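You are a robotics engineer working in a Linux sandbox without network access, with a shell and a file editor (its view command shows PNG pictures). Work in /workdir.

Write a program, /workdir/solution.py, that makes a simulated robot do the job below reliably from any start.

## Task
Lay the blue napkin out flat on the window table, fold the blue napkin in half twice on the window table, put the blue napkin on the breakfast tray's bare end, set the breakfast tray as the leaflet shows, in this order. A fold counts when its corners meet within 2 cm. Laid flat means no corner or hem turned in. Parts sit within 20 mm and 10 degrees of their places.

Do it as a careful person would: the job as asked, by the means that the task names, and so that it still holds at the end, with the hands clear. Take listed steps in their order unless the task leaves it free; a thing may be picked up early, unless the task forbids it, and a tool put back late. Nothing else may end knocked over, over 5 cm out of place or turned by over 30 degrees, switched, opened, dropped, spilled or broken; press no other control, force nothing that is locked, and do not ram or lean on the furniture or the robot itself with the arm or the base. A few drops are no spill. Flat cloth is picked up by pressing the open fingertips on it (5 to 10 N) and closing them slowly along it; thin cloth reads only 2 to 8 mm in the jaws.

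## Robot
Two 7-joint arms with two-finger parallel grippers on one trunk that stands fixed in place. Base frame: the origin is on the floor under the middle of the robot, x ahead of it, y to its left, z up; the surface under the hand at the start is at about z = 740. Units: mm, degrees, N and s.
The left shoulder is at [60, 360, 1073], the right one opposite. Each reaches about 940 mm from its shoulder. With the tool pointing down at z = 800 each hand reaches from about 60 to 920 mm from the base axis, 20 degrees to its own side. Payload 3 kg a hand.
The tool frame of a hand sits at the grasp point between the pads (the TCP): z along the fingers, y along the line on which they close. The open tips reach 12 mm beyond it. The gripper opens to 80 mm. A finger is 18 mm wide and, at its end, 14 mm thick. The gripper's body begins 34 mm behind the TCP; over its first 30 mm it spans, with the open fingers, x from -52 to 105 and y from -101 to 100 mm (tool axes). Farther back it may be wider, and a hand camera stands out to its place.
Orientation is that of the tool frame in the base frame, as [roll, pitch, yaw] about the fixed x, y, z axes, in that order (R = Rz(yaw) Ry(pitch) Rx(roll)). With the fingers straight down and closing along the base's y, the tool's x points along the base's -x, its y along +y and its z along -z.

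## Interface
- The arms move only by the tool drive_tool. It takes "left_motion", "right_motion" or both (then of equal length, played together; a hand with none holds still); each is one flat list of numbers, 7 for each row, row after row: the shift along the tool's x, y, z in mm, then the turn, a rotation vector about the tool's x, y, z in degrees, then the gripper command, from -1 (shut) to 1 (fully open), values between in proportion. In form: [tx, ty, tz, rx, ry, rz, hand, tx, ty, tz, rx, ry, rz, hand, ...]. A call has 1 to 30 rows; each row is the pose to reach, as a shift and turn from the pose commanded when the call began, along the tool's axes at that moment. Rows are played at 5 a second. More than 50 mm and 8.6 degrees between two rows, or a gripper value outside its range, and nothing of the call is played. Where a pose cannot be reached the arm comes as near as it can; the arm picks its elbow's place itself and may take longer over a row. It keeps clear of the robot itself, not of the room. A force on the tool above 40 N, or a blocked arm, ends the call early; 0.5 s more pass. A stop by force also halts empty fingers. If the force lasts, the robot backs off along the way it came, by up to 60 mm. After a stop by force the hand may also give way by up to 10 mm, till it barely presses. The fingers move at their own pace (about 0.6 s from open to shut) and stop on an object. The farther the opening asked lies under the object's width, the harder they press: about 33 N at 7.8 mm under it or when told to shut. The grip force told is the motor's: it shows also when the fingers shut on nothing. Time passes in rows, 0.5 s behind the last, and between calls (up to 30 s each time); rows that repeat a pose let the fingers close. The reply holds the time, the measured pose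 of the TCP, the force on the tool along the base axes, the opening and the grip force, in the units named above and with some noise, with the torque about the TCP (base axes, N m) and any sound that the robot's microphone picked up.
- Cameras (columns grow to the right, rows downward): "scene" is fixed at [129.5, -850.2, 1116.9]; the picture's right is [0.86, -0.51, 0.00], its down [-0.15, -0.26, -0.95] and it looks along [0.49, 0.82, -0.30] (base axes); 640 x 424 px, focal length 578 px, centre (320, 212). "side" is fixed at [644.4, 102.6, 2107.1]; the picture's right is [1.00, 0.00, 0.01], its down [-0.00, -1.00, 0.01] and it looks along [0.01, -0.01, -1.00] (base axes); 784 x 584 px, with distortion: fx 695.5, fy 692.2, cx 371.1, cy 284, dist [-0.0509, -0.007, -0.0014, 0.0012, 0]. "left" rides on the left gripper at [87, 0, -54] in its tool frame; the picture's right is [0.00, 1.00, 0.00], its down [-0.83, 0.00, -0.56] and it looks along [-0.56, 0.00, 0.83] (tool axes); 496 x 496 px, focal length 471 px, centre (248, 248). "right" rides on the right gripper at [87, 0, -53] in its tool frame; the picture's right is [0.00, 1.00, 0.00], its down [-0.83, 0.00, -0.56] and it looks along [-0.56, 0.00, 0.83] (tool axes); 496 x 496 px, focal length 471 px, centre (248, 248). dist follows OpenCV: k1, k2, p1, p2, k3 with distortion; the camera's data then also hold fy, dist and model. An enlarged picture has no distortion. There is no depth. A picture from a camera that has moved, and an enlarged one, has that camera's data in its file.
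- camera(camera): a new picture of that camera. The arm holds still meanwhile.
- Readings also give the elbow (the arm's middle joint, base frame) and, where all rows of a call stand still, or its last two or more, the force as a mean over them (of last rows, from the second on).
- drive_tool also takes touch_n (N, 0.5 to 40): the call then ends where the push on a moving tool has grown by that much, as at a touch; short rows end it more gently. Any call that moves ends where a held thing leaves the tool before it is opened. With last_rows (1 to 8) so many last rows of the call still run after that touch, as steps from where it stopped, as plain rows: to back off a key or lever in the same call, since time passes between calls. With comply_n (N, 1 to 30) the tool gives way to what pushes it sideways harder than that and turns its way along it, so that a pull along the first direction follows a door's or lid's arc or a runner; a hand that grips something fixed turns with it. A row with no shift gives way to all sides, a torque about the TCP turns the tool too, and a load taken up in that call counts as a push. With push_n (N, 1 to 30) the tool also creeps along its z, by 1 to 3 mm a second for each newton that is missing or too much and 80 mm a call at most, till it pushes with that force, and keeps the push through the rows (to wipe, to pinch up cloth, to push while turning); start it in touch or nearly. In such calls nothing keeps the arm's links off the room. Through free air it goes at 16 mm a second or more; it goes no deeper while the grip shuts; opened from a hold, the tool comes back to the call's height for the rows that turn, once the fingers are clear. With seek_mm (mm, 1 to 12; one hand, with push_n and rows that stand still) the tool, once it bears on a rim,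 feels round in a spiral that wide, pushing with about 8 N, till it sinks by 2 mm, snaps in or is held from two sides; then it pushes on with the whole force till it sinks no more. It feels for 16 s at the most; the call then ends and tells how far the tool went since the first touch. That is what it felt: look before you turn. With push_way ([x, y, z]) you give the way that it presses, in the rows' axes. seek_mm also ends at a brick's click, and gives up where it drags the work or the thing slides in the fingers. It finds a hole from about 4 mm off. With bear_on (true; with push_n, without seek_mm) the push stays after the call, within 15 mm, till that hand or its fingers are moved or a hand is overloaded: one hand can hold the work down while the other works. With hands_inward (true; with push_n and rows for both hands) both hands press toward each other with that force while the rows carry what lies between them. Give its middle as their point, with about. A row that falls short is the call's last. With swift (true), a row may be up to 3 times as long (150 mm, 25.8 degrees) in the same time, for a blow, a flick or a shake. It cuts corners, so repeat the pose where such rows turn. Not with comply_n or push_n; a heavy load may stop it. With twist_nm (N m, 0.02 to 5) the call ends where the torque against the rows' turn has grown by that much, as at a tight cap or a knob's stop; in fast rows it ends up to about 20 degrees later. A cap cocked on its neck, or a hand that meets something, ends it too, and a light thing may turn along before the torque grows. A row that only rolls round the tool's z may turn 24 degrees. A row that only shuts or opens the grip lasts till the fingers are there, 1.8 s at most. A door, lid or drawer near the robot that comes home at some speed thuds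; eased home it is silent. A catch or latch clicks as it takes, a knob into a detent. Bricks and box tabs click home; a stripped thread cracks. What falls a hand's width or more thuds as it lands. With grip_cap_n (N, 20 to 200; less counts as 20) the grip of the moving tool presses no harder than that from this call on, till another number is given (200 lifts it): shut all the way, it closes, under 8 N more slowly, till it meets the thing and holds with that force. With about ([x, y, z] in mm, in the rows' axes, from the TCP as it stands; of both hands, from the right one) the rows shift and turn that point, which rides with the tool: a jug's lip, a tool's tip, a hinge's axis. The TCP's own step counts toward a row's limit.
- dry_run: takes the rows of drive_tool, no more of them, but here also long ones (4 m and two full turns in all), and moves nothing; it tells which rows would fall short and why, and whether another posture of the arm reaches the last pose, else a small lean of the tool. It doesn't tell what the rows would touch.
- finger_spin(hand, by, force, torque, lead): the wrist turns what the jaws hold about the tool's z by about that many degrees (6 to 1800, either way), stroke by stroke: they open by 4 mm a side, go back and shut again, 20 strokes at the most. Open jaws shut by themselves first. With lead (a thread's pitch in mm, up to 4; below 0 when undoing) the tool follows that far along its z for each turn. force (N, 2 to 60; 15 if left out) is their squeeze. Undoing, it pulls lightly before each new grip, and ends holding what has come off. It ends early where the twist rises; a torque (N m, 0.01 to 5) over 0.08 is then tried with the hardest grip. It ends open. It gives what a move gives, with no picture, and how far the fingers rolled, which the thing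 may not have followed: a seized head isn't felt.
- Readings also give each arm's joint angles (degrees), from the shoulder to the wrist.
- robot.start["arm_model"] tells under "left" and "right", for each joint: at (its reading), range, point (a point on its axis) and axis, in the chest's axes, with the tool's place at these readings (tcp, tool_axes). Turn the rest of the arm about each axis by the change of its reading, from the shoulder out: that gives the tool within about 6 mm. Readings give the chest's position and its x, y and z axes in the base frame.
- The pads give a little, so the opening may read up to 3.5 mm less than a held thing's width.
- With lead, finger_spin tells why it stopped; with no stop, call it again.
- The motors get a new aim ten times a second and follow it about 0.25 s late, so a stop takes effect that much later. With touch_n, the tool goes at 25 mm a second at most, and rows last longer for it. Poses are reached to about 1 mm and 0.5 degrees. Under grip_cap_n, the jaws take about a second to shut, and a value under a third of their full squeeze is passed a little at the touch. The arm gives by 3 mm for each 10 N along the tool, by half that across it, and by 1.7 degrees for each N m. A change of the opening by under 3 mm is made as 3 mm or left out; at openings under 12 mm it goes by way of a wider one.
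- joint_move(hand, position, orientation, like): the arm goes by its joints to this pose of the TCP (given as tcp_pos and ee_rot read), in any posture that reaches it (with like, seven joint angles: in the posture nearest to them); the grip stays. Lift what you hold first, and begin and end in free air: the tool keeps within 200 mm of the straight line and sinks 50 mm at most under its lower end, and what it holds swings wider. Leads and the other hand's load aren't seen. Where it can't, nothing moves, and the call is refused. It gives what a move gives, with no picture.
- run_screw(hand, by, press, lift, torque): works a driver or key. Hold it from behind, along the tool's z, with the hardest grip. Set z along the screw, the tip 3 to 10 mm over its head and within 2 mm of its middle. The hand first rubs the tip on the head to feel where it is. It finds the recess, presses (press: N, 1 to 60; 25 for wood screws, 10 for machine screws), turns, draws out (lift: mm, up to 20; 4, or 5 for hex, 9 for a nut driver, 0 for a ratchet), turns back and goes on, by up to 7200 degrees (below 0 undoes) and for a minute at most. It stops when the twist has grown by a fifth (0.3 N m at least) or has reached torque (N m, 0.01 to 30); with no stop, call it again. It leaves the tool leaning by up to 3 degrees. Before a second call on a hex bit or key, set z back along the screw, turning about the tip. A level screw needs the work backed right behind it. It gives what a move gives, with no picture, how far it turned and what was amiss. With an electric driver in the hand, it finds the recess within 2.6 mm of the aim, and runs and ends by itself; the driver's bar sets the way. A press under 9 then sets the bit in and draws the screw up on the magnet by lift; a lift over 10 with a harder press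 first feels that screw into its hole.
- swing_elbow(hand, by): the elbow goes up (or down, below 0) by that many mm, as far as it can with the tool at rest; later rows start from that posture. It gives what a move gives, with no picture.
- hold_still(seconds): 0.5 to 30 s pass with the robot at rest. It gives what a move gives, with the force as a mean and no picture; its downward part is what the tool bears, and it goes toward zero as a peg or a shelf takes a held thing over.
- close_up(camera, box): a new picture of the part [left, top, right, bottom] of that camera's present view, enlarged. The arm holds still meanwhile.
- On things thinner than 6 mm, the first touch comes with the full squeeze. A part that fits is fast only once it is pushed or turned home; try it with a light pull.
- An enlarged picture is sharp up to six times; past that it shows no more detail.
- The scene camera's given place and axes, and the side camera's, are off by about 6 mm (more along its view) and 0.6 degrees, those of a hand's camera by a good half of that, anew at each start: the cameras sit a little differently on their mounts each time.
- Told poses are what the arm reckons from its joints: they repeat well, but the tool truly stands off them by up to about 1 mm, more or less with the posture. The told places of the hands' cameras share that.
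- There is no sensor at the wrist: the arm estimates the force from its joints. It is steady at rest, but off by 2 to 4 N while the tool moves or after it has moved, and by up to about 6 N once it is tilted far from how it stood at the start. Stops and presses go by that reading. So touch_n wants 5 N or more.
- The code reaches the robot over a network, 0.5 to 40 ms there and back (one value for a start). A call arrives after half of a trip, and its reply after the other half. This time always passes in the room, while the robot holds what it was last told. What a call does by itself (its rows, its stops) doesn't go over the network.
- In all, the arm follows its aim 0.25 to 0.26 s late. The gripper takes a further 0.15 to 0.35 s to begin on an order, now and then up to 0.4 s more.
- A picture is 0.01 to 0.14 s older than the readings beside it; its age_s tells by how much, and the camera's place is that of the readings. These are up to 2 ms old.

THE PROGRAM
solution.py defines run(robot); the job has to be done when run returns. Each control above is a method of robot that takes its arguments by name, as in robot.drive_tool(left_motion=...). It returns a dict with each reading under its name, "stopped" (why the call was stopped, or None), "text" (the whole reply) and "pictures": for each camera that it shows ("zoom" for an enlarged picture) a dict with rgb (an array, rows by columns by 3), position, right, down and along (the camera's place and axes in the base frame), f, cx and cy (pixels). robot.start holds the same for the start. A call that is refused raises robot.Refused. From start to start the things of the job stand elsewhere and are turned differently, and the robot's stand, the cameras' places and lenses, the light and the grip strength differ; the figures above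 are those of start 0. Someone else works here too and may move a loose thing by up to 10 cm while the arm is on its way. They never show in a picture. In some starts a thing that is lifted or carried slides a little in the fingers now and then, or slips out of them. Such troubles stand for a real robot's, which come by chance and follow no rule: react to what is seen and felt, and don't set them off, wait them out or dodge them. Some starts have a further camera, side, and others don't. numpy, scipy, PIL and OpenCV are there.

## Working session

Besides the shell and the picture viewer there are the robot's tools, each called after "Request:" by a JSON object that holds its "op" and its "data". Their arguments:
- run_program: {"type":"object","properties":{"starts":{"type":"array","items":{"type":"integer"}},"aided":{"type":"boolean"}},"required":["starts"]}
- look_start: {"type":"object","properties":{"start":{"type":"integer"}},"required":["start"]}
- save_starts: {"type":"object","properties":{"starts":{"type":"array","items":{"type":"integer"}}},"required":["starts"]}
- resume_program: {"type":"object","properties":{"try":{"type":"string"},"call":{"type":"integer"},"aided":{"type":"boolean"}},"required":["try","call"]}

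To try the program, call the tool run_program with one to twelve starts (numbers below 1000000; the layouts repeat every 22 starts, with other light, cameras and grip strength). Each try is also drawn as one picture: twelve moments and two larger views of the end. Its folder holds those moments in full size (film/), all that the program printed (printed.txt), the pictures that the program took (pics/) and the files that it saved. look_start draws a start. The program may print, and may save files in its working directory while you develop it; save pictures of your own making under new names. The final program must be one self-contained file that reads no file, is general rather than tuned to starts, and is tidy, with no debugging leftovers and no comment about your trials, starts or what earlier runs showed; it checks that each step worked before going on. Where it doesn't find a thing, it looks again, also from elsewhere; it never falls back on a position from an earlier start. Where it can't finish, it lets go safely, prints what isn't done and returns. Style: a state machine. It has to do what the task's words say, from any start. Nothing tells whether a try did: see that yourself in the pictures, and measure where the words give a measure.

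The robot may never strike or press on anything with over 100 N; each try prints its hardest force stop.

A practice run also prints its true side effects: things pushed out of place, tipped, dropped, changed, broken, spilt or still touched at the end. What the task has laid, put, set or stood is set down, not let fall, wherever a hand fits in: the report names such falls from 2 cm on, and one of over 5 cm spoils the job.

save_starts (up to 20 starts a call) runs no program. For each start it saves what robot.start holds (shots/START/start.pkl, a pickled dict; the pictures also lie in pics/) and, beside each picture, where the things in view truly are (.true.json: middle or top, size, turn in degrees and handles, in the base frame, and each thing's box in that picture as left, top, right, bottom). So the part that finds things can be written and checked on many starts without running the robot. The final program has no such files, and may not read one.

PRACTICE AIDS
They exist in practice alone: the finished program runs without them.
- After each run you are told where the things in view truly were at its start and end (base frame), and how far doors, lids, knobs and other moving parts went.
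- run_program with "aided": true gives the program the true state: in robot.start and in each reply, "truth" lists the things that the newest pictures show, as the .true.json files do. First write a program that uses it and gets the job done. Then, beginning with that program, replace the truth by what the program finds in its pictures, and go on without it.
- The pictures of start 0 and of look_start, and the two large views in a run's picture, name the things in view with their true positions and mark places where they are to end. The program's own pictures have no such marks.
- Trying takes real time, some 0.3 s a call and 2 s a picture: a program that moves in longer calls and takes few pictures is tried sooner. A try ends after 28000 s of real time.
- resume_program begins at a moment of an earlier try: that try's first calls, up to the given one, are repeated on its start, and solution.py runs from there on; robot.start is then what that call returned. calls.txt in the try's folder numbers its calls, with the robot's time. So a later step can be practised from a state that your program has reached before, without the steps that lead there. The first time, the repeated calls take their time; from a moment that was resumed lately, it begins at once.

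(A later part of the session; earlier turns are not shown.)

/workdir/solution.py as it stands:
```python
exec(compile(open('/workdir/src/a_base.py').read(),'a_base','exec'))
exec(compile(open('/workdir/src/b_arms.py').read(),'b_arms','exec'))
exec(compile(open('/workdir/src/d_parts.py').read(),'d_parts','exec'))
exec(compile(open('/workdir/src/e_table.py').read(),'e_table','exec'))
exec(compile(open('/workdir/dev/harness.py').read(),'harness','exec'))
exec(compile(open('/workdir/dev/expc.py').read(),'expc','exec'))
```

```bash
cd /workdir; cat src/e_table.py; cat dev/expc.py; cat dev/harness.py; cat dev/mk.py
```

```text
# ---------------------------------------------------------------- the workplace

class Workplace:
    """What is known of the table: its front edge, the tray with its mats, and the crockery."""

    def __init__(self, arms):
        self.arms = arms
        self.tray = None
        self.mats = {}
        self.things = {}
        self.edge = self.middle = self.far = None

    def lookout(self, hand):
        """Where a hand waits out of the way, with its side of the table in view."""
        if self.tray is None:
            return Pose((450, 330 * SIDE[hand], 1150))
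        return Pose((490, self.tray.centre[1] - 10, 1100) if hand == "left" else (470, self.middle - 320, 1120))

    def withdraw(self, *hands):
        routes = {}
        for hand in hands:
            here = self.arms.pose(hand)
            routes[hand] = [here.raised(max(0, TABLE + 150 - here.p[2])), self.lookout(hand)]
        self.arms.move(routes, opening={hand: 80 for hand in hands})

    def see_tray(self):
        view = self.arms.look("left")
        tray = Tray(view)
        if not (300 < tray.length < 430 and 200 < tray.width < 300):
            raise Setback("the tray is not wholly in sight")
        self.tray = tray
        return view

    def see_edge(self, view):
        """The table's front edge: where the dark floor gives way to the light top."""
        top = TopView(view, (380, self.tray.low[1] - 100), (self.tray.low[0] - 8, self.tray.high[1]), TABLE)
        light = np.median(top.sample(view.channels[..., 0]), 1)
        rise = (light[8:] - light[:-8]) * top.seen.mean(1).round()[:-8]
        self.edge = float(top.xy[np.argmax(rise) + 8, 0, 0])
        self.middle, self.far = self.tray.low[1] - 200, self.tray.high[0] + 35

    def mat_area(self):
        return np.vstack([at(self.tray.point((x, y)), z) for x, y, z in block((-5, 200), (-135, 135), (TABLE, TABLE + 80))])

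    def see_mats(self):
        """The leaflet puts the bowl on the big mat, the egg cup on the small mat at the tray's end
        and the butter pot on the other."""
        view = self.arms.look("left", self.mat_area())
        big, small = ([mat for mat in shape.search(view, self.tray.low, self.tray.high, Tray.FLOOR, sink=0.5, tilting=0)
                       if mat.score > 0.42] for shape in (BIG_MAT, SMALL_MAT))
        if len(big) < 1 or len(small) < 2:
            raise Setback("the mats are not all in sight")
        inner, outer = sorted((self.tray.local(mat.place[:2]) for mat in small[:2]), key=lambda local: local[0])
        self.mats = {BOWL: self.tray.local(big[0].place[:2]), CUP: outer, POT: inner}

    def see_crockery(self, hand, low, high, shapes):
        """Looks for the shapes in an area; gives those that are found."""
        view = self.arms.look(hand, block((low[0], high[0]), (low[1], high[1]), (TABLE, TABLE + 50)))
        choices = []
        for shape in shapes:
            known = self.things.get(shape)
            again = known and shape.fit(view, known.state, play=3)
            still_there = again and again.score > max(0.45, min(known.score, 0.7) - 0.12)
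            choices.append([again] if still_there else shape.search(view, low, high, TABLE + 6))
        found = tell_apart(choices)
        self.things.update(found)
        log('crockery', *[show(t) for t in found.values()]) #D
        return found

    def board_area(self):
        return vec(self.edge, self.middle - 530), vec(self.far - 20, self.middle - 110)

    def others(self, *shapes):
        return [thing for shape, thing in self.things.items() if shape not in shapes]


# ---------------------------------------------------------------- handling the crockery

Grip = namedtuple("Grip", "height radius wall opening width force")
GRIPS = {
    BOWL: Grip(height=52, radius=49.4, wall=9, opening=36, width=3.5, force=200),
    CUP: Grip(height=41, radius=0, wall=0, opening=68, width=48, force=200),
    EGG: Grip(height=30, radius=0, wall=0, opening=62, width=42, force=20),
    POT: Grip(height=35, radius=0, wall=0, opening=70, width=50, force=200),
    LID: Grip(height=29, radius=0, wall=0, opening=38, width=17, force=200),
}
SEATS = {EGG: (CUP, 19.0), LID: (POT, 34.0)}


class Hold:
    """A thing and the pose of the hand that has it."""

    def __init__(self, pose, thing):
        self.pose, self.thing = pose, thing

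    def thing_at(self, pose):
        turn = pose.axes @ self.pose.axes.T
        return Thing(self.thing.shape, (*(pose.p + turn @ (self.thing.place - self.pose.p)), *slope(turn @ self.thing.up)))

    def pose_for(self, goal, yaw_change):
        """The pose that makes the thing stand like `goal`."""
        turn = goal.axes @ spin(yaw_change) @ self.thing.axes.T
        return Pose.from_axes(goal.place + turn @ (self.pose.p - self.thing.place), turn @ self.pose.axes,
                              self.pose.yaw + yaw_change)


class Handler:
    """Picks up, carries and sets down crockery with one hand."""

    HOVER = 55.0

    def __init__(self, hand, workplace):
        self.hand, self.place, self.arms = hand, workplace, workplace.arms

    def move(self, *route, **options):
        return self.arms.move({self.hand: route}, **options)

    def clearance(self, pose, opening, obstacles, load=None):
        body = pose.carry(HAND_BODY)
        points = np.vstack([body] + [pose.carry(finger(opening, side)) for side in (-1, 1)])
        room = min(body[:, 2].min() - Tray.RIM, points[:, 2].min() - TABLE, self.place.far - points[:, 0].max() + 10)
        if load:
            points = np.vstack([points, load.points()])
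        return min([room] + [thing.gap(points) for thing in obstacles])

    def awkwardness(self, pose, shape, obstacles):
        """Infinite for a pose out of reach; large where the hand comes near to something."""
        arms, hand = self.arms, self.hand
        if not (arms.reachable(hand, pose) and arms.reachable(hand, pose.raised(self.HOVER))):
            return np.inf
        room = self.clearance(pose, GRIPS[shape].opening, obstacles)
        roll = abs(pose.yaw - arms.bearing(hand, pose.p) + 20 * SIDE[hand])
        return max(0, 14 - room) ** 2 / 14 + 0.1 * norm(pose.lean) + 0.01 * roll

    def grasps(self, thing):
        grip, bearing = GRIPS[thing.shape], self.arms.bearing(self.hand, thing.place)
        for yaw in 15.0 * (round(bearing / 15) - SIDE[self.hand] * np.arange(-7, 13)):
            forward = heading(yaw) * np.sign(heading(yaw) @ heading(bearing))
            for slant, side in itertools.product((0, 7, 14, 20, 27), (-1, 1) if grip.radius else (0,)):
                radial = heading(yaw + 90) * side
                local = Pose(at(radial * grip.radius, grip.height - thing.shape.level), yaw, forward * slant - radial * grip.wall)
                yield Pose.from_axes(thing.place + thing.axes @ local.p, thing.axes @ local.axes, yaw)

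    def setting(self, hold, goal, yaw_changes=(0, -30, 30, -60, 60, -100, 100, -150, 150)):
        """The best pose in which to set the held thing down like `goal`, and its cost."""
        shape = goal.shape
        obstacles = self.place.others(shape, SEATS.get(shape, (None,))[0])
        poses = [(hold.pose_for(goal, change), change) for change in yaw_changes]
        return min(((self.awkwardness(pose, shape, obstacles) + 0.01 * abs(change), pose) for pose, change in poses),
                   key=lambda choice: choice[0])

    def plan(self, thing, goal, near=None):
        """The grasp that serves best for both ends of the way, or None."""
        obstacles = self.place.others(thing.shape, SEATS.get(thing.shape, (None,))[0] if norm(thing.place - goal.place) < 20 else None)
        choices = [(self.awkwardness(pose, thing.shape, obstacles) + (0.05 * abs(pose.yaw - near.yaw) if near else 0), pose)
                   for pose in self.grasps(thing)]
        best, least = None, 40.0
        for cost, pose in sorted(choices, key=lambda choice: choice[0]):
            if cost < least:
                cost += self.setting(Hold(pose, thing), goal)[0]
                if cost < least:
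                    best, least = pose, cost
        log('plan', self.hand, best and I([*best.p, best.yaw, *best.lean]), round(least, 1)) #D
        return best

    def see(self, view, thing):
        """The thing in a close picture, at its expected place or moved."""
        shape = thing.shape
        fits = [shape.fit(view, thing.state, play=5, sink=12)]
        if fits[0].score < 0.55:
            floor = np.clip(thing.at_height(0)[2], TABLE + 6, None)
            fits += shape.search(view, thing.place[:2] - 110, thing.place[:2] + 110, floor)
        fits = [fit for fit in fits if all(norm(fit.place - other.place) > 22 for other in self.place.others(shape))]
        best = max(fits, key=lambda fit: fit.score, default=None)
        log('see', show(best)) #D
        if best is None or best.score < 0.4:
            del self.place.things[shape]
            raise Setback(f"the {shape.name} is not where it was")
        self.place.things[shape] = best
        return best

    def pick(self, shape, goal):
        arms, hand, grip = self.arms, self.hand, GRIPS[shape]
        thing, grasp = self.place.things[shape], None
        for _ in range(4):
            aimed, grasp = grasp, self.plan(thing, goal, grasp)
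            if grasp is None:
                raise Setback(f"there is no room to grasp the {shape.name}")
            if aimed and norm(aimed.p - grasp.p) < 14 and norm(aimed.axes - grasp.axes) < 0.3:
                break
            hover, here = grasp.moved(thing.up * self.HOVER), arms.pose(hand)
            safe = max(TABLE + 115, hover.p[2] + 10)
            self.move(here.raised(max(0, safe - here.p[2])), hover.raised(safe - hover.p[2]), hover, opening={hand: 80})
            thing = self.see(arms.look(hand), thing)
        self.move(grasp.moved(thing.up * 42), opening={hand: grip.opening}, dwell=1, grip_cap_n=grip.force)
        if self.move(grasp, ease=0, touch_n=9) and norm(arms.pose(hand).p - grasp.p) > 4:
            self.move(arms.pose(hand).moved(thing.up * self.HOVER))
            raise Setback(f"the fingers met something at the {shape.name}")
        arms.grip([hand], [grip.width + 6, 0, 0])
        log('grasped', shape.name) #D
        if not self.has(shape):
            self.let_go(shape)
            raise Setback(f"the {shape.name} was missed")
        lateral = arms.pose(hand).axes[:, 1]
        shift = 0 if grip.radius else lateral * ((arms.pose(hand).p - thing.at_height(grip.height)) @ lateral)
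        return Hold(arms.pose(hand), Thing(shape, (*(thing.place + shift), *thing.tilt)))

    def has(self, shape):
        width = GRIPS[shape].width
        return max(0.6, width - 7) < self.arms.width(self.hand) < width + 5

    def let_go(self, shape):
        arms, grip = self.arms, GRIPS[shape]
        arms.grip([self.hand], [grip.width + 4, grip.width + 4, grip.opening])
        self.move(arms.pose(self.hand).raised(self.HOVER), speed=120, grip_cap_n=200)

    def check(self, shape):
        if not self.has(shape):
            self.place.things.pop(shape, None)
            raise Setback(f"the {shape.name} has slipped out")

    def carry(self, hold, goal, rise):
        """Brings the thing to `rise` mm over its goal, as low as the things between allow."""
        shape, start = goal.shape, hold.pose
        end = self.setting(hold, goal)[1]
        for level in TABLE + np.arange(36, 150, 12):
            lifted = start.raised(max(16, level - hold.thing.points()[:, 2].min()))
            over = end.raised(max(rise, level - goal.at_height(0)[2]))
            way = [lifted.toward(over, t) for t in np.linspace(0.08, 0.92, 20)]
            if min(self.clearance(pose, GRIPS[shape].width, self.place.others(shape), hold.thing_at(pose)) for pose in way) > 11:
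                break
        log('carry level', level) #D
        self.move(lifted, over, speed=150, ease=2)
        self.check(shape)

    def see_held(self, view, hold):
        """The hold as the picture shows it, in case the thing has slid down or swung in the fingers."""
        pose = self.arms.pose(self.hand)
        expected = hold.thing_at(pose)
        states = []
        for slide, swing in itertools.product(np.arange(-2, 12.1, 0.5), range(-24, 25, 2)):
            turn = Rotation.from_rotvec(pose.axes[:, 1] * swing, degrees=True).as_matrix()
            states.append((*(pose.p + turn @ (expected.place - pose.p - vec(0, 0, slide))), *slope(turn @ expected.up)))
        states = np.array(states)
        scores = expected.shape.match(view, states, 3.0)
        near = (np.hypot(*(states[:, 3:] - expected.tilt).T) < 5) & (np.abs(states[:, 2] - expected.place[2]) < 2.1)
        seen = Thing(expected.shape, states[np.argmax(scores)], scores.max())
        log('held', show(seen), 'expected', show(expected), round(scores[near].max(), 2)) #D
        return Hold(pose, seen if seen.score > max(0.4, scores[near].max() + 0.12) else expected)

    def put(self, hold, goal, support=None):
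        arms, hand, shape = self.arms, self.hand, goal.shape
        self.carry(hold, goal, 48 if support else 25)
        view = arms.look(hand)
        hold = self.see_held(view, hold)
        if support:
            view.hide(hold.thing.points())
            goal = self.seat(shape, self.see(view, support))
        end = self.setting(hold, goal, (0, -15, 15, -30, 30))[1]
        self.move(end.raised(25 if support else 15), end.raised(12), speed=80)
        self.check(shape)
        self.move(end.raised(-2), speed=10, ease=0, touch_n=6)
        log('down', shape.name, round(arms.pose(hand).p[2] - end.p[2], 1)) #D
        self.place.things[shape] = hold.thing_at(arms.pose(hand))
        self.let_go(shape)
        log('put', show(self.place.things[shape])) #D

    @staticmethod
    def seat(shape, support):
        return Thing(shape, (*support.at_height(SEATS[shape][1] + shape.level), *support.tilt))
def run(robot):
    a=Arms(robot); w=Workplace(a); H={h:Handler(h,w) for h in HANDS}
    a.move({h:[w.lookout(h)] for h in HANDS})
    for h in HANDS: a.calibrate(h)
    w.see_edge(w.see_tray()); w.withdraw(*HANDS)
    m=[a.calibrate(h) for h in HANDS]; w.see_edge(w.see_tray()); w.see_mats()
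    log('survey',np.round(m,2),[I(e) for e in a.mount_error.values()],'edge',w.edge,'mid',round(w.middle),[I(v) for v in w.mats.values()])
    zoom((1077,w.middle+38,860),210)
    order=[BOWL,CUP,EGG,POT,LID]; relay=vec(590,w.middle+60 if w.middle<0 else w.middle-20 if w.middle<120 else w.middle-40)
    for i,sh in enumerate(order):
      for attempt in range(2):
        try:
            w.see_crockery('right',*w.board_area(),order[i:])
            if sh not in w.things: raise Setback('not found')
            goal=sh.standing(relay+vec(25,0)*(sh is BOWL),TABLE); hold=H['right'].pick(sh,goal)
            H['right'].put(hold,goal); w.withdraw('right')
            sup=w.things[SEATS[sh][0]] if sh in SEATS else None
            goal=Handler.seat(sh,sup) if sup else sh.standing(w.tray.point(w.mats[sh]),Tray.FLOOR)
            H['left'].put(H['left'].pick(sh,goal),goal,sup); w.withdraw('left'); w.see_tray()
            v=a.look('left',w.mat_area()); log('RESULT',*[show(s.fit(v,w.things[s].state)) for s in [sh]])
            break
        except Setback as e:
            log('SETBACK',e,hands()); zoom(a.pose('right').p,200); w.withdraw(*HANDS)
import os,pickle,time
_f=open('log.txt','a'); _A=[None]; _n=[0]; _T={}
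START=int(os.getcwd().split('start')[-1]) if 'start' in os.getcwd() else 0
I=lambda v:' '.join(str(int(round(x))) for x in np.ravel(v))
TN={'bowl':'coffee bowl','egg cup':'egg cup','egg':'boiled egg','butter pot':'butter pot','lid':'butter pot lid'}
def show(t):
    if t is None: return 'none'
    s=f"{t.shape.name}[{I(t.place)} t{norm(t.tilt):.0f} s{t.score:.2f}"; tr=_T.get(TN.get(t.shape.name))
    if tr: s+=f" err {' '.join(f'{x:.1f}' for x in t.at_height(t.shape.height/2)-tr['centre'])} T{tr['tilt']}"
    return s+']'
def log(*a):
    b=_A[0]; print(f"#{_n[0]} {b.now['clock']:.0f}s",*a,file=_f,flush=True)
def hands():
    b=_A[0]; return ' '.join(f"{h[0].upper()}[{I(b.pose(h).p)}|{b.pose(h).yaw:.0f}] w{b.width(h)} fz{b.force(h)[2]:.0f}" for h in HANDS)
def cloth():
    n=_T.get('blue napkin'); return ('| '+', '.join(I(c) for c in n['own_corners'])+f" open {n['lies_open']}") if n else ''
def true_corners(): return np.array(_T['blue napkin']['own_corners'],float)
def save(name,rgb): cv2.imwrite(f'{name}{_n[0]:03d}.png',np.ascontiguousarray(rgb[...,::-1]))
_fixed={}
def zoom(P,half,c='scene'):
    b=_A[0]
    if c not in _fixed: _fixed[c]=(b.robot.start.get('pictures') or {}).get(c) or b.call('camera',camera=c)['pictures'][c]
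    k=View(_fixed[c]); u=k.pixels(P); r=half*k.scale(np.array(P,float)); W,H=k.size
    try: b.call('close_up',camera=c,box=[int(v) for v in[max(0,u[0]-r),max(0,u[1]-r),min(W,u[0]+r),min(H,u[1]+r)]])
    except b.robot.Refused: pass
_call=Arms.call; _init=Arms.__init__
def init(s,robot):
    _init(s,robot); _A[0]=s
    for t in robot.start.get('truth') or []: _T[t['name']]=t
def call(s,control,**a):
    r=_call(s,control,**a); _n[0]+=1
    for t in r.get('truth') or []: _T[t['name']]=t
    if r.get('stopped') and 'as much as was asked' not in r['stopped']: log('  STOP',r['stopped'],hands())
    if control=='drive_tool':
        extra=[l for l in r['text'].split('\n') if not l.startswith(('clock','left_','right_','chest','left joints','right joints','stopped','stops so far'))]
        if extra: log('  NOTE',extra)
    for k,p in (r.get('pictures') or {}).items():
        pickle.dump(dict(pic=p,truth=list(_T.values()),cam=a.get('camera'),mount=dict(s.mount_error),now={k:v for k,v in s.now.items() if k not in('pictures','truth','arm_model','text')}),open(f'p{_n[0]:03d}_{k}.pkl','wb'))
    return r
Arms.call=call; Arms.__init__=init
import sys
parts=sys.argv[1].split(',')
s=''.join(f"exec(compile(open('/workdir/src/{p}.py').read(),'{p}','exec'))\n" for p in parts)
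s+="".join(f"exec(compile(open('/workdir/dev/{p}.py').read(),'{p}','exec'))\n" for p in ['harness']+sys.argv[2:])
open('/workdir/solution.py','w').write(s)
```

```bash
cd /workdir; cat src/c_cloth.py; cat dev/exp009.py; cat dev/fx.py; cat dev/exp013.py
```

```text
# ---------------------------------------------------------------- seeing the napkin

def blueness(rgb):
    smooth = cv2.GaussianBlur(rgb.astype(np.float32), (0, 0), 0.8)
    return (smooth[..., 2] - smooth[..., 0]) / (smooth.sum(2) + 30)


def blue_level(values):
    """The blueness halfway between the cloth's blue squares and their surroundings."""
    blue, rest = values[values > 0.08], values[values < 0.0]
    if len(blue) < 150 or len(rest) < 150:
        return 0.06
    return float(np.clip((np.percentile(blue, 70) + np.median(rest)) / 2, 0.01, 0.09))


def disc(radius):
    return cv2.getStructuringElement(cv2.MORPH_ELLIPSE, (2 * radius + 1, 2 * radius + 1))


def ring(xy, radius, z, count=24):
    angles = np.linspace(0, 2 * np.pi, count, endpoint=False)
    return np.c_[xy[0] + radius * np.cos(angles), xy[1] + radius * np.sin(angles), np.full(count, z)]


def unobstructed(view, opening, bodies=()):
    """The pixels that neither the hand's own fingers nor the given bodies (point clouds) cover."""
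    free = np.ones(view.rgb.shape[:2], np.uint8)
    height, width = free.shape
    gap = max(0.0, opening / 2 - 5) * width / 112
    free[int(0.745 * height):, :int(width / 2 - gap)] = 0
    free[int(0.745 * height):, int(width / 2 + gap):] = 0
    for body in bodies:
        if ((body - view.origin) @ view.axes[2]).min() > 30:
            cv2.fillConvexPoly(free, cv2.convexHull(view.pixels(body).astype(np.int32)), 0)
    return free


class TopView:
    """A picture redrawn as seen from above on a level surface; rows run along x, columns along y."""

    def __init__(self, view, low, high, z, free=None, cell=1.0):
        self.low, self.cell = np.array(low, float), cell
        self.xy = np.stack(np.meshgrid(np.arange(low[0], high[0], cell), np.arange(low[1], high[1], cell),
                                       indexing="ij"), -1)
        points = np.concatenate([self.xy, np.full_like(self.xy[..., :1], z)], -1)
        self.pixels = view.pixels(points).astype(np.float32)
        self.seen = view.inside(self.pixels, 1)
        if free is not None:
            self.seen &= self.sample(free, cv2.INTER_NEAREST) > 0

    def sample(self, image, method=cv2.INTER_LINEAR):
        return cv2.remap(image, self.pixels, None, method)

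    def value(self, grid, xy, order=0):
        index = (np.asarray(xy, float) - self.low) / self.cell
        return ndimage.map_coordinates(grid.astype(np.float32), np.moveaxis(np.atleast_2d(index), -1, 0), order=order)


class Outline(TopView):
    """The napkin's outline on a level surface."""

    def __init__(self, view, low, high, z, free):
        super().__init__(view, low, high, z, free)
        self.blueness = self.sample(blueness(view.rgb))
        self.level = blue_level(self.blueness[self.seen])
        self.blue = cv2.morphologyEx(((self.blueness > self.level) & self.seen).astype(np.uint8),
                                     cv2.MORPH_OPEN, disc(1))
        joined = cv2.morphologyEx(np.pad(self.blue, 20), cv2.MORPH_CLOSE, disc(15))[20:-20, 20:-20]
        labels, count = ndimage.label(joined)
        sizes = np.bincount(labels.ravel(), minlength=2)[1:]
        self.mask = ndimage.binary_fill_holes(labels == 1 + np.argmax(sizes))
        self.area = float(self.mask.sum())
        self.points = self.xy[self.mask]
        self.rim = self.xy[self.mask & ~ndimage.binary_erosion(self.mask)]
        self.sure = cv2.erode(np.pad(self.seen.astype(np.uint8), 1), disc(5))[1:-1, 1:-1]

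    def is_sure(self, xy):
        """Whether the surroundings of these points are in the picture."""
        return self.value(self.sure, xy) > 0

    def wedge(self, tip, radius=24.0):
        """The outline's angle at a point of its rim, and the direction into the cloth."""
        offsets = self.points - tip
        near = offsets[np.hypot(*offsets.T) < radius]
        return 360 * len(near) / (np.pi * radius ** 2), unit(near.mean(0)) if len(near) else vec(1, 0)

    def farthest(self, direction):
        return self.points[np.argmax(self.points @ direction)]

    def spikes(self, radius=22, widest=135.0):
        """The outline's tips as (point, angle, inward direction), sharpest first."""
        kernel = disc(radius).astype(np.float32)
        share = cv2.filter2D(self.mask.astype(np.float32), -1, kernel / kernel.sum(), borderType=cv2.BORDER_CONSTANT)
        rim = self.rim[self.is_sure(self.rim)]
        angles = 360 * self.value(share, rim)
        found = []
        for i in np.argsort(angles):
            if angles[i] > widest:
                break
            if all(norm(rim[i] - tip) > 35 for tip, _, _ in found):
                found.append((rim[i], float(angles[i]), self.wedge(rim[i])[1]))
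        return found
import os
exec(open('/workdir/dev/dbg.py').read()); exec(open('/workdir/old/src1/c_cloth.py').read())
class Lost(Exception): pass
I=lambda v:' '.join(str(int(round(x))) for x in np.ravel(v))
class J:
    def __init__(s,robot):
        s.a=b=DArms(robot); s.y0=b.T('window table')['top'][1]; s.z=740.; s.edge=525.
        s.bowl=vec(*b.T('coffee bowl')['centre']); s.S=int(os.getcwd().split('start')[-1]); b.say('start',s.S,'y0',s.y0); s.sign={}
    def outline(s,h,z=741):
        b=s.a; v=b.look(h); free=unobstructed(v,b.width(h),[np.r_[ring(s.bowl,48,752),ring(s.bowl,62,816)]])
        o=Outline(v,(s.edge-3,s.y0-260),(990,s.y0+330),z,free)
        im=o.sample(v.rgb); im[~o.seen]//=3; im[o.mask&~ndimage.binary_erosion(o.mask)]=(255,0,0); save(f'o{b.n:03d}',im)
        return o
    def park(s,h): return Pose([450,s.y0+SIDE[h]*380,1050],-SIDE[h]*55)
    def survey(s):
        b=s.a; y0=s.y0
        b.move({'left':[Pose([450,330,1150])],'right':[Pose([450,-250,1150])]}); b.look('left'); b.look('right')
        b.move({'left':[Pose([660,y0+325,1000])],'right':[Pose([590,y0-330,1020])]}); b.look('left'); b.look('right')
        b.move({'left':[Pose([590,y0+40,1030],-10)],'right':[Pose([660,y0-400,1000],30)]}); b.look('right')
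    def grasp_pose(s,h,tip,d,w,e,yaw=None):
        p=tip+d*(e+w/2); P=Pose(at(p,755),yaw_for(s.a,h,p,d) if yaw is None else yaw); s.sign[h]=np.sign(heading(P.yaw+90)@d); return P
    def pinch(s,T,w=44,z0=800,steps=4,force=7,lift=35):
        b=s.a; hs=list(T)
        b.move({h:[p.placed(at(p.p,z0)),p.placed(at(p.p,s.z+15))] for h,p in T.items()},opening={h:w for h in hs})
        b.grip(hs,[w]*5,push_n=force)
        if min(b.force(h)[2] for h in hs)<5: b.grip(hs,[w]*3,push_n=force)
        b.grip(hs,list(np.linspace(w,0,steps+1)[1:]),push_n=force); b.log('pinched')
        if lift: b.move({h:[b.pose(h).raised(lift)] for h in hs},speed=120)
        return min(b.width(h) for h in hs)>0.6
    def pinch_at(s,h,tip,d,z0=800):
        for w,e in ((44,7),(60,10)):
            if s.pinch({h:s.grasp_pose(h,tip,d,w,e)},w=w,z0=z0): return True
            s.a.say('PINCH FAILED',w); z0=790
        return False
    def facing(s,h,az,p):
        "yaw at which the cloth's body lies toward az"
        mid=s.a.bearing(h,vec(*p))-SIDE[h]*45
        return mid+wrap(az-90*s.sign[h]-mid)
    def held(s,*hs):
        if min(s.a.width(h) for h in hs)<0.6: raise Lost('slipped')
    def letgo(s):
        b=s.a; b.log('letgo')
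        hs=[h for h in HANDS if b.width(h)>0.6 and b.opening[h]==0]
        for h in HANDS:
            if h not in hs: b.move({h:[b.pose(h).raised(70),s.park(h)]},opening={h:80})
        if hs:
            b.move({h:[Pose([700,s.y0+20+SIDE[h]*140,1000]),Pose([700,s.y0+20+SIDE[h]*140,800])] for h in hs}); b.grip(hs,[30,30])
            b.move({h:[b.pose(h).raised(70),s.park(h)] for h in hs},opening={h:80 for h in hs})
    def anchor(s):
        b=s.a; y0=s.y0
        watch=Pose([450,y0-380,1080],57,heading(57)*31)
        b.move({'left':[Pose([590,y0+40,1030],-10)],'right':[watch]},opening={'left':80,'right':80})
        o=s.outline('left',744)
        cands=[]
        for tip,ang,d in o.spikes():
            if b.reachable('left',s.grasp_pose('left',tip,d,44,7)): cands.append((abs(ang-75),ang,tip,d))
        cands.sort(key=lambda c:c[0]); b.say('spikes',[(int(c[1]),I(c[2])) for c in cands])
        if not cands: raise Lost('no spike')
        _,_,tip,d=cands[min(s.fails,len(cands)-1)]
        for rnd in range(3):
            if not s.pinch_at('left',tip,d,z0=850 if rnd==0 else 820): raise Lost('anchor pinch')
            if s.S%2:
                ty=y0-85; yw=np.clip(s.facing('left',-90,(640,y0)),-150,60)
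                b.move({'left':[b.pose('left').raised(100),Pose([640,ty,1215],yw*0.5,(20,-20))],'right':[watch,watch]},ease=2,dwell=3); b.log('hang'); s.held('left')
                b.move({'left':[Pose([640,ty-15,1195],yw*0.5,(20,-20)),Pose([650,y0+280,890],yw,(0,-25))]},speed=150)
            else:
                yw=np.clip(s.facing('left',-130,(640,y0)),-170,60)
                b.move({'left':[b.pose('left').raised(100),Pose([620,y0+20,1215],yw*.5,(15,-10)),Pose([440,y0+10,1200],yw)],'right':[watch]*3},ease=2,dwell=1); b.log('hang'); s.held('left')
                b.move({'left':[Pose([440,y0+10,1030],yw),Pose([660,y0+50,1010],yw),Pose([800,y0+290,890],yw,(10,-25))]},speed=180)
            b.log('laid'); s.held('left')
            b.move({'right':[Pose([520,y0-120,960],35)]})
            o=s.outline('right'); hand=b.pose('left').p; tip=o.points[np.argmax(np.hypot(*(o.points-hand[:2]).T)*(((o.points-hand[:2])@vec(.5,.87))<0))]; ang,d=o.wedge(tip)
            span=norm(hand-at(tip,741)); true_off=min(norm(c-hand) for c in b.corners())
            b.say('tip',I(tip),'angle',int(ang),'span',int(span),'anchor off',int(true_off),'tip off',int(min(norm(c[:2]-tip) for c in b.corners())))
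            if true_off<55: return o,tip,d
            b.move({'left':[b.pose('left').placed(vec(min(hand[0],720),y0+170,810))],'right':[watch]}); b.grip(['left'],[30,30]); b.move({'left':[b.pose('left').raised(60)]})
        raise Lost('no anchor')
    def neighbour(s,o,tip,d):
        b=s.a; y0=s.y0; axis=unit(b.pose('left').p[:2]-tip)
        r=np.hypot(*(o.rim-tip).T); Q=o.rim[(r>78)&(r<82)&o.is_sure(o.rim)]
        if not len(Q): raise Lost('no hem')
        lat=(Q-tip)@across(axis)
        Q=Q[np.argmax(np.abs(lat)+8*(lat<0)-40*(Q[:,0]<550))]; _,n=o.wedge(Q,18)
        if not s.pinch_at('right',Q,n): raise Lost('hem pinch')
        D=315; ym=y0+25; yw={'left':np.clip(s.facing('left',-120,(640,y0+180)),-170,50),'right':0}
        b.move({k:[b.pose(k).raised(100),Pose([570,ym+SIDE[k]*D/2,1040],yw[k])] for k in HANDS},ease=2,dwell=3); b.log('two'); s.held(*HANDS)
        b.move({k:[Pose([560,ym+SIDE[k]*D/2,1015],yw[k]),Pose([770,ym+SIDE[k]*D/2,860],yw[k],(15,0))] for k in HANDS},speed=150); b.log('laid3'); s.held(*HANDS)
        b.move({'right':[Pose([770,ym-D/2+20,815],0,(15,0))]}); b.grip(['right'],[30,30])
        b.move({'right':[b.pose('right').raised(70),Pose([540,ym-50,950],15)],'left':[b.pose('left'),Pose([780,ym+D/2+25,855],yw['left'],(5,-30))]},opening={'right':80}); b.log('rel')
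        o=s.outline('right'); tip=o.farthest(vec(-1,0)); ang,d=o.wedge(tip); b.say('X',I(tip),int(ang),'off',int(min(norm(c[:2]-tip) for c in b.corners())))
        if not s.pinch_at('right',tip,d): raise Lost('X pinch')
    def spread(s):
        b=s.a; ym=s.ym=s.y0+22; away=(s.S//2)%2
        az={'left':-135,'right':135} if away else {'left':-45,'right':45}
        yw={}
        for k in HANDS:
            y=s.facing(k,az[k],(700,ym+SIDE[k]*130)); yw[k]=-SIDE[k]*np.clip(-SIDE[k]*y,-45,135)
        b.say('away',away,'yaws',yw)
        P=lambda k,x,z,D,lean=0: Pose([x,ym+SIDE[k]*D/2,z],yw[k],(lean,0))
        D=245
        b.move({k:[b.pose(k).raised(100),P(k,680,1090,D,10)] for k in HANDS},ease=2,dwell=2); b.log('adjacent'); s.held(*HANDS)
        for D in (260,270,280):
            b.move({k:[P(k,680,1090,D,10)] for k in HANDS},dwell=2,ease=0); b.say(f'D{D} fy {b.force("left")[1]} {b.force("right")[1]} w {b.width("left")} {b.width("right")}')
        s.held(*HANDS); D=268; b.zoom('scene',[680,ym,920],260)
        if away:
            b.move({k:[P(k,470,1080,D),P(k,470,900,D),P(k,650,830,D),P(k,830,772,D)] for k in HANDS},speed=150)
        else:
            b.move({k:[P(k,880,1065,D,40),P(k,870,1035,D,40),P(k,620,790,D,10),P(k,565,758,D)] for k in HANDS},speed=150)
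        b.log('flat?'); s.held(*HANDS)
        b.grip(HANDS,[22,44]); b.move({k:[b.pose(k).raised(50)] for k in HANDS})
        s.view('RESULT')
    def view(s,msg):
        b=s.a; b.move({'left':[Pose([540,s.ym+10,1120],0)],'right':[s.park('right')]},opening={'left':80,'right':80}); b.log(msg); return s.outline('left')
    def flat(s):
        c=s.a.corners(); d=np.sort([norm(c[i]-c[j]) for i in range(4) for j in range(i)]); s.a.say('dists',I(d)); return d[0]>270 and d[4]>400
    def sorted_corners(s):
        c=s.a.corners()[:,:2]; o=np.argsort(c[:,0]); n=o[:2][np.argsort(-c[o[:2],1])]; f=o[2:][np.argsort(-c[o[2:],1])]
        return dict(left=n[0],right=n[1]),dict(left=f[0],right=f[1])
    def pinch_tests(s):
        b=s.a; near,far=s.sorted_corners(); b.move({'left':[s.park('left')]})
        tests=[('d',32,7,3),('x',32,7,3),('x',44,4,4),('y',44,7,4),('d',44,7,1),('x',44,10,1),('d',44,0,4),('x',60,7,4),('d',60,20,4),('y',60,-5,4),('d',32,2,3),('x',24,5,2)]
        tests=tests[s.S%3*4:]+tests[:s.S%3*4]
        for i,(kind,w,e,steps) in enumerate(tests[:10]):
            h=HANDS[i//5]
            if i==5: b.move({'left':[s.park('left')]})
            c=b.corners()[:,:2]; T=c[near[h]]; ex=unit(c[far[h]]-T); ey=unit(c[near[OTHER[h]]]-T)
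            tip,d={'d':(T,unit(ex+ey)),'x':(T+ey*14,ex),'y':(T+ex*14,ey)}[kind]
            P=s.grasp_pose(h,tip,d,w,e); ok=s.pinch({h:P},w=w,steps=steps,z0=790); c1=b.corners()[near[h]]-b.pose(h).p; wd=b.width(h)
            b.move({h:[P.raised(4)]}); b.grip([h],[w]); b.move({h:[P.raised(40)]})
            m=b.corners()[near[h]][:2]-T
            b.say('TEST',h,kind,w,e,steps,'w',wd,'corner rel',I([c1[:2]@ex,c1[:2]@ey,c1[2]]),'moved',I([m@ex,m@ey]))
    def fold1(s):
        b=s.a; near,far=s.sorted_corners(); c=b.corners()[:,:2]; T={}; E={}; kind='dx'[s.S%2]; w,e=44,6; H={}
        for h in HANDS:
            N,F=c[near[h]],c[far[h]]; ex=unit(F-N); ey=unit(c[near[OTHER[h]]]-N)
            tip,d={'d':(N,unit(ex+ey)),'x':(N+ey*14,ex)}[kind]
            yaw=-SIDE[h]*(135 if kind=='d' else 90); yaw+=wrap(azimuth(d)-90-yaw,180)
            T[h]=s.grasp_pose(h,tip,d,w,e,yaw); g=T[h].p[:2]-N
            E[h]=Pose(at(F-ex*(g@ex)+ey*(g@ey),772),yaw+(SIDE[h]*90 if kind=='d' else 0))
        b.move({h:[T[h].raised(90)] for h in HANDS})
        if not s.pinch(T,w=w,lift=0): raise Lost('fold1 pinch')
        R={h:[T[h].toward(E[h],u).raised(105*np.sin(np.pi*u)) for u in np.linspace(0,1,11)[1:]] for h in HANDS}
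        b.move(R,speed=130); b.log('over'); b.zoom('scene',[760,s.ym,780],200)
        b.grip(HANDS,[22,44]); b.move({k:[b.pose(k).raised(50)] for k in HANDS})
        s.view('FOLD1 '+kind); c=b.corners(); b.say('GAP1',kind,[I(c[near[h]]-c[far[h]]) for h in HANDS]); s.near,s.far=near,far
    def fold2(s):
        b=s.a; o=s.outline('left'); (cx,cy),(a1,a2),ang=cv2.minAreaRect(o.points.astype(np.float32)); C=vec(cx,cy)
        ey=heading(ang if a1>a2 else ang+90); ey*=np.sign(ey[1]); Ln=max(a1,a2); ex=-across(ey); b.say('strip',I(C),I([a1,a2]))
        b.move({'left':[s.park('left')]}); h='right'; M=C-ey*Ln/2; kind=(s.S//2)%2
        if kind==0: w=56; P=s.grasp_pose(h,M,ey,w,6)
        else: w=76; p=M+ey*12; P=Pose(at(p,755),yaw_for(b,h,p,ex))
        g=(P.p[:2]-M)@ey; E=P.placed(at(C+ey*(Ln/2-g),780))
        b.move({h:[P.raised(90)]})
        if not s.pinch({h:P},w=w,lift=0,force=9): raise Lost('fold2 pinch')
        b.move({h:[P.toward(E,u).raised(105*np.sin(np.pi*u)) for u in np.linspace(0,1,11)[1:6]]},speed=130); b.log('apex'); b.zoom('scene',at(C,800),170)
        b.move({h:[P.toward(E,u).raised(105*np.sin(np.pi*u)) for u in np.linspace(0,1,11)[6:]]},speed=130); b.log('over2'); b.zoom('scene',at(C,800),170)
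        b.grip([h],[w/2,w]); b.move({h:[b.pose(h).raised(60),s.park(h)]})
        s.view(f'FOLD2 {kind}')
def run(robot):
    j=J(robot); j.fails=0; j.survey(); ok=False
    for k in range(2):
        try:
            j.neighbour(*j.anchor()); j.spread(); ok=j.flat()
            if ok: break
        except Lost as e:
            j.a.say('LOST',e); j.fails+=1; j.letgo()
        if j.a.now['clock']>130: break
    if ok:
        try:
            if j.S>=8: j.pinch_tests()
            else: j.fold1(); j.fold2()
        except Lost as e: j.a.say('LOST',e)
import os
exec(open('/workdir/dev/dbg.py').read()); exec(open('/workdir/old/src1/c_cloth.py').read())
I=lambda v:' '.join(str(int(round(x))) for x in np.ravel(v))
class F:
    def __init__(s,robot,y0):
        s.a=DArms(robot); s.y0=y0; s.z=740.
    def level(s,h,xy,yaw,z=755,lean=0):
        b=s.a; d=heading(yaw); d=d*np.sign(d@heading(b.bearing(h,vec(*xy))))
        for l in range(0,36):
            P=Pose(at(xy,z),yaw,d*l+lean)
            if b.stretch(h,P)<=b.STRETCH: break
        return P
    def pinch(s,T,w=44,z0=800,steps=3,force=7,z=755):
        b=s.a; hs=list(T)
        b.move({h:[p.placed(at(p.p,z0)),p.placed(at(p.p,z))] for h,p in T.items()},opening={h:w for h in hs})
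        b.grip(hs,[w]*4,push_n=force)
        if min(b.force(h)[2] for h in hs)<force-2: b.grip(hs,[w]*3,push_n=force)
        b.grip(hs,list(np.linspace(w,0,steps+1)[1:]),push_n=force); b.log('pinched')
    def park(s,h): return Pose([450,s.y0+SIDE[h]*380,1050],-SIDE[h]*55)
    def top(s,msg,x=560,y=None,z=1060):
        b=s.a; y=s.y0+20 if y is None else y
        b.move({'left':[Pose([x,y,z],0)],'right':[s.park('right')]},opening={'left':80,'right':80}); b.log(msg); v=b.look('left')
        o=Outline(v,(500,y-260),(990,y+260),742,unobstructed(v,80)); im=o.sample(v.rgb); im[~o.seen]//=3; save(f'o{b.n:03d}',im); return o
    def rect(s,o):
        box=cv2.boxPoints(cv2.minAreaRect(o.points.astype(np.float32))).astype(float); return s.sort(box)
    def sort(s,c):
        o=np.argsort(c[:,0]); n=o[:2][np.argsort(-c[o[:2],1])]; f=o[2:][np.argsort(-c[o[2:],1])]
        return dict(left=c[n[0]],right=c[n[1]]),dict(left=c[f[0]],right=c[f[1]])
    def release(s,hs,w=30,up=50):
        b=s.a; b.grip(hs,[w]); b.move({k:[b.pose(k).raised(up)] for k in hs})
    def go(s,L,**k): s.a.move({h:[p[h] for p in L] for h in HANDS},**k)
    def mids(s,near,far,inset,lean=0):
        M={h:(near[h]+far[h])/2 for h in HANDS}; T={}
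        for h in HANDS:
            ex=unit(far[h]-near[h]); yaw=-SIDE[h]*90; yaw+=wrap(azimuth(ex)-90-yaw,180)
            T[h]=s.level(h,M[h]+unit(M[OTHER[h]]-M[h])*inset[h],yaw,lean=heading(yaw)*lean)
        return T
    def fold1(s):
        b=s.a; y0=s.y0; near,far=s.sort(b.corners()[:,:2]); T=s.mids(near,far,dict(left=11,right=11))
        b.move({h:[T[h].raised(120)] for h in HANDS}); s.pinch(T,w=56)
        C=(T['left'].p+T['right'].p)[:2]/2; D=norm(T['left'].p-T['right'].p)-4; a0=azimuth(T['left'].p-T['right'].p)
        def pair(C,a,z,D): return {h:Pose(at(vec(*C)+heading(a)*SIDE[h]*D/2,z),a-90-SIDE[h]*90) for h in HANDS}
        s.go([pair(C,a0,930,D)]+[pair(C+(vec(705,y0-100)-C)*u,a0*(1-u),930,D) for u in np.linspace(0,1,7)[1:]]); b.log('turned')
        s.go([pair((705,y0-70),0,895,D),pair((705,y0+60),0,775,D),pair((705,y0+95),0,760,D)],speed=150); b.log('laid')
        s.release(HANDS); return s.top('FOLD1')
exec(open('/workdir/dev/fx.py').read())
def run(robot):
    s=F(robot,50); b=s.a; y0=s.y0
    o=s.fold1()
    near,far=s.rect(o); T=s.mids(near,far,dict(left=13,right=15),13)
    b.move({h:[T[h].moved(vec(0,SIDE[h]*40,120))] for h in HANDS}); s.pinch(T,w=79,z=758,force=9)
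    b.move({h:[T[h].raised(180)] for h in HANDS},speed=120); b.log('up'); b.zoom('scene',at(T['left'].p,850),150)
    b.move({h:[T[h].moved(vec(-130,0,180)),T[h].moved(vec(-100,0,140)),T[h].moved(vec(20,0,28)),T[h].moved(vec(50,0,12))] for h in HANDS},speed=120); b.log('laid')
    s.release(HANDS,40); o=s.top('FOLD2',z=980)
    near,far=s.rect(o); M=(far['left']+far['right'])/2; d=unit((near['left']+near['right'])/2-M); b.say(I([near['left'],near['right'],far['left'],far['right']]))
    P=s.level('left',M+d*24,azimuth(d)%360-270); s.pinch({'left':P},w=64,z=760,force=9,z0=820)
    b.move({'left':[P.raised(180)]},speed=120); b.log('up'); b.zoom('scene',at(P.p,850),150)
    Q=lambda x,z: Pose([x,y0+325,z],-90)
    b.move({'left':[Q(580,940)]},speed=150); b.log('over'); b.look('right')
    b.move({'left':[Q(595,900),Q(700,795),Q(732,772)]},speed=120); b.log('laid')
    s.release(['left'],50); s.top('TRAY',y=y0+325,x=540,z=1000)
```

```bash
cd /workdir; cat dev/dbg.py; cat dev/new.py dev/t.py dev/pk.py dev/mont.py dev/at.py; cat shots/0/pics/*scene*.true.json 2>/dev/null | head -80; ls shots/0 shots/0/pics
```

```text
import time, pickle
exec(open('/workdir/old/src1/a_base.py').read()); exec(open('/workdir/old/src1/b_arms.py').read())
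class DArms(Arms):
    def __init__(s,robot):
        Arms.__init__(s,robot); s.t0=time.time(); s.n=0; s.fixed=dict(robot.start.get('pictures') or {}); s.f=open('log.txt','a')
    def call(s,control,**a):
        r=Arms.call(s,control,**a); s.n+=1
        if r.get('stopped') and 'as much as was asked' not in r['stopped']: s.say('  STOP',r['stopped'])
        if control=='drive_tool':
            extra=[l for l in r['text'].split('\n') if not l.startswith(('clock','left_','right_','chest','left joints','right joints','stopped','stops so far'))]
            if extra: s.say('  NOTE',extra)
        for k,p in (r.get('pictures') or {}).items():
            pickle.dump(dict(pic=p,truth=r.get('truth'),cam=a.get('camera'),now={k:v for k,v in s.now.items() if k not in('pictures','truth','arm_model','text')}),open(f'p{s.n:03d}_{k}.pkl','wb'))
        return r
    def say(s,*a): print(*a,file=s.f,flush=True)
    def T(s,name):
        for t in s.now.get('truth',[]):
            if t['name']==name: return t
    def corners(s): return np.array(s.T('blue napkin')['own_corners'],float)
    def log(s,msg=''):
        n=s.T('blue napkin'); I=lambda v:' '.join(str(int(round(x))) for x in v)
        s.say(f"#{s.n} {s.now['clock']:.0f}s {msg}: "+' '.join(f"{h[0].upper()}[{I(s.pose(h).p)}|{s.pose(h).yaw:.0f}] w{s.width(h)} fz{s.force(h)[2]:.0f}" for h in HANDS), ('| '+', '.join(I(c) for c in n['own_corners'])+f" open {n['lies_open']}") if n else '')
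    def zoom(s,c,P,half):
        if c not in s.fixed: s.fixed[c]=s.call('camera',camera=c)['pictures'][c]
        k=View(s.fixed[c]); u=k.pixels(P); d=(np.array(P)-k.origin)@k.axes[2]; r=half*k.focal[0]/d; W,H=k.size
        return s.call('close_up',camera=c,box=[int(v) for v in[max(0,u[0]-r),max(0,u[1]-r),min(W,u[0]+r),min(H,u[1]+r)]])
def blue(rgb):
    f=rgb.astype(np.float32); return ((f[...,2]-f[...,0])/(f.sum(2)+30)>0.06).astype(np.uint8)
def topview(c,x0,x1,y0,y1,z=741,s=1.0):
    xs=np.arange(x1,x0,-s); ys=np.arange(y1,y0,-s); X,Y=np.meshgrid(xs,ys,indexing='ij')
    uv=c.pixels(np.dstack([X,Y,np.full_like(X,z)])).astype(np.float32)
    return cv2.remap(c.rgb,uv[...,0],uv[...,1],cv2.INTER_LINEAR),np.dstack([X,Y])
def save(name,rgb): cv2.imwrite(name+'.png',rgb[...,::-1])
def pinch(b,targets,w=24,force=7,z0=800):
    b.move({h:[p.placed(at(p.p,z0)),p.placed(at(p.p,756.5))] for h,p in targets.items()},opening={h:w for h in targets})
    b.grip(list(targets),[w,w,w,w*.66,w*.33,0],push_n=force); b.log('pinched')
def yaw_for(b,h,p,d):
    "closing along d"
    return b.bearing(h,p)+wrap(azimuth(d)-90-b.bearing(h,p)+SIDE[h]*15,180)-SIDE[h]*15
import sys,pickle,glob,os,re,time
sys.path.insert(0,'/workdir/dev')
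from mont import mont
for f in ('a_base','b_arms','d_parts'): exec(compile(open(f'/workdir/src/{f}.py').read(),f,'exec'))
exec('L=lambda'+open('/workdir/dev/data.py').read().split('L=lambda')[1])
I=lambda v:' '.join(str(int(round(x))) for x in np.ravel(v))
exec(open('/workdir/dev/new.py').read())
def V(f,h):
    p=L(f); tp,R=tool(p,h); v=View(p['pic'],R@p['mount'][h]); P=Pose.from_axes(tp,R,0)
    for s in(-1,1): v.hide(P.carry(finger(p['now'][h+'_width'],s,1.5)))
    return v,{t['name']:t for t in p['truth']}
if __name__=='__main__':
  for f in sorted(glob.glob('runs/016_start64/p0[6-9]*.pkl')):
    t=[t for t in L(f)['truth'] if t['name']=='egg cup'][0]; print(f[-14:],t['centre'],t['tilt'],end=';')
  print()
  for d in runs('016'):
    v,T=V(d+'/p010_zoom.pkl','left'); c=vec(*T['breakfast tray']['centre'][:2]); out=[]
    for xy in((106,52),(137,-69),(60,-68)):
        best=max(((Shape('m',[(r,0),(r,1)],[(r,.5,360,48)],(0,0),[(r-6,0,'cork')]).fit(v,(*(c+xy),748,0,0),sink=.5,tilting=0),r) for r in (np.arange(38,43) if xy[1]>0 else np.arange(24,31))),key=lambda a:a[0].score)
        out.append(f'{I(best[0].place[:2]-c)} r{best[1]} {best[0].score:.2f}')
    px=v.pixels(ring(c+(60,0),25,747))[None]; px2=v.pixels(ring(c+(60,-68),15,747))[None]
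    print(d[-2:],out,lookup(v.channels,px).mean((0,1)).round(2),lookup(v.channels,px2).mean((0,1)).round(2))
import sys,glob,pickle,cv2,os
sys.path.insert(0,'/workdir/dev')
from mont import mont
def load(f): return pickle.load(open(f,'rb'))
if __name__=='__main__':
    cols=int(sys.argv[1]); sc=float(sys.argv[2]); fs=[]
    for a in sys.argv[3:]:
        r,p=a.split('/'); fs+=sorted(glob.glob(f'/workdir/runs/{r}/{p}'+('' if '.' in p else '*.pkl')))
    ims=[load(f)['pic']['rgb'][...,::-1] if f.endswith('pkl') else cv2.imread(f) for f in fs]
    H=int(496*sc); ims=[cv2.resize(i,(int(i.shape[1]*H/i.shape[0]),H),interpolation=cv2.INTER_AREA) for i in ims]
    ims=[i[:,max(0,(i.shape[1]-int(H*1.15))//2):][:,:int(H*1.15)] for i in ims] if len(set(i.shape[1] for i in ims))>1 else ims
    mont(ims,cols,'/workdir/view/a.png',1,[f.split('/')[-2].split('start')[1]+':'+os.path.basename(f)[:-4] for f in fs]); print(len(fs))
import cv2, numpy as np
def mont(ims, cols, out, scale=1.0, labels=None):
    ims=[cv2.resize(i,None,fx=scale,fy=scale,interpolation=cv2.INTER_AREA) if scale!=1 else i.copy() for i in ims]
    h=max(i.shape[0] for i in ims); w=max(i.shape[1] for i in ims)
    rows=(len(ims)+cols-1)//cols
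    M=np.zeros((rows*h,cols*w,3),np.uint8)
    for k,i in enumerate(ims):
        if i.ndim==2: i=cv2.cvtColor(i,cv2.COLOR_GRAY2BGR)
        i=np.ascontiguousarray(i)
        if labels: cv2.putText(i,str(labels[k]),(4,16),0,0.55,(0,255,0),2)
        M[k//cols*h:k//cols*h+i.shape[0],k%cols*w:k%cols*w+i.shape[1]]=i
    cv2.imwrite(out,M)
# usage: at.py RUN cols scale regex offset kind : for each log line matching regex '#n ...' show picture number n+offset (first at/after)
import sys,glob,re,cv2,os,pickle
sys.path.insert(0,'/workdir/dev')
from mont import mont
run,cols,sc,rx,kind=sys.argv[1],int(sys.argv[2]),float(sys.argv[3]),sys.argv[4],sys.argv[5]
only=[int(a) for a in sys.argv[6:]]
ims=[];lab=[]
for d in sorted(glob.glob(f'/workdir/runs/{run}_start*'),key=lambda d:int(d.split('start')[1])):
    S=int(d.split('start')[1])
    if only and S not in only: continue
    for l in open(d+'/log.txt'):
        m=re.match(r'#(\d+) ',l)
        if m and re.search(rx,l):
            n=int(m.group(1))
            fs=sorted(glob.glob(d+('/o*.png' if kind=='o' else f'/p*_{kind}.pkl')))
            fs=[f for f in fs if int(re.search(r'(\d{3})',os.path.basename(f)).group(1))>=n]
            if fs:
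                f=fs[0]; im=cv2.imread(f) if kind=='o' else pickle.load(open(f,'rb'))['pic']['rgb'][...,::-1]
                H=int(470*sc); ims.append(cv2.resize(im,(int(im.shape[1]*H/im.shape[0]),H),interpolation=cv2.INTER_AREA)); lab.append(f'{S}:{os.path.basename(f)[:4]}')
mont(ims,cols,'/workdir/view/a.png',1,lab); print(len(ims))
{"time_s": 0.0, "things": [{"name": "blue napkin", "centre": [757.0, 113.0, 761.0], "corners": [[803.0, 209.0, 749.0], [685.0, 157.0, 765.0], [687.0, 24.0, 741.0], [826.0, 53.0, 741.0]], "top_z": 804.0, "own_corners": [[747.0, 140.0, 741.0], [803.0, 209.0, 749.0], [728.0, 68.0, 749.0], [687.0, 24.0, 741.0]], "lies_open": 0.17, "box": [301, 191, 387, 242]}, {"name": "window table", "top": [925.0, 100.0, 740.0], "size": [1070.0, 800.0], "yaw": -90.0}, {"name": "breakfast tray's bare end", "top": [673.0, 425.0, 747.0], "size": [226.0, 206.0], "yaw": -90.0}, {"name": "coffee bowl", "centre": [762.0, -184.0, 782.0], "size": [106.0, 103.0, 61.0], "yaw": -92.0, "tilt": 0, "foot_top_z": [752.0, 813.0], "box": [412, 219, 479, 270]}, {"name": "egg cup", "centre": [777.0, -312.0, 773.0], "size": [48.0, 48.0, 42.0], "yaw": -56.0, "tilt": 0, "foot_top_z": [752.0, 794.0], "box": [495, 257, 530, 295]}, {"name": "butter pot", "centre": [586.0, -90.0, 760.0], "size": [50.0, 50.0, 40.0], "yaw": 93.0, "tilt": 0, "foot_top_z": [740.0, 780.0], "box": [307, 246, 338, 280]}, {"name": "boiled egg", "centre": [709.0, -278.0, 780.0], "size": [42.0, 42.0, 54.0], "yaw": -92.0, "tilt": 0, "foot_top_z": [753.0, 808.0], "box": [446, 255, 476, 289]}, {"name": "butter pot lid", "centre": [637.0, -249.0, 767.0], "size": [52.0, 52.0, 30.0], "yaw": 59.0, "tilt": 0, "foot_top_z": [752.0, 782.0], "box": [391, 275, 428, 301]}, {"name": "crockery board", "centre": [706.0, -217.0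, 751.0], "size": [200.0, 240.0, 23.0], "yaw": -92.0, "tilt": 0, "foot_top_z": [740.0, 763.0], "box": [336, 252, 531, 328]}, {"name": "breakfast tray", "centre": [745.0, 425.0, 750.0], "size": [250.0, 370.0, 20.0], "yaw": -90.0, "tilt": 0, "foot_top_z": [740.0, 760.0], "box": [183, 167, 359, 217]}]}shots/0:
pics
start.pkl

shots/0/pics:
000_left.json
000_left.png
000_left.true.json
000_right.json
000_right.png
000_right.true.json
000_scene.json
000_scene.png
000_scene.true.json
000_side.json
000_side.png
000_side.true.json
```

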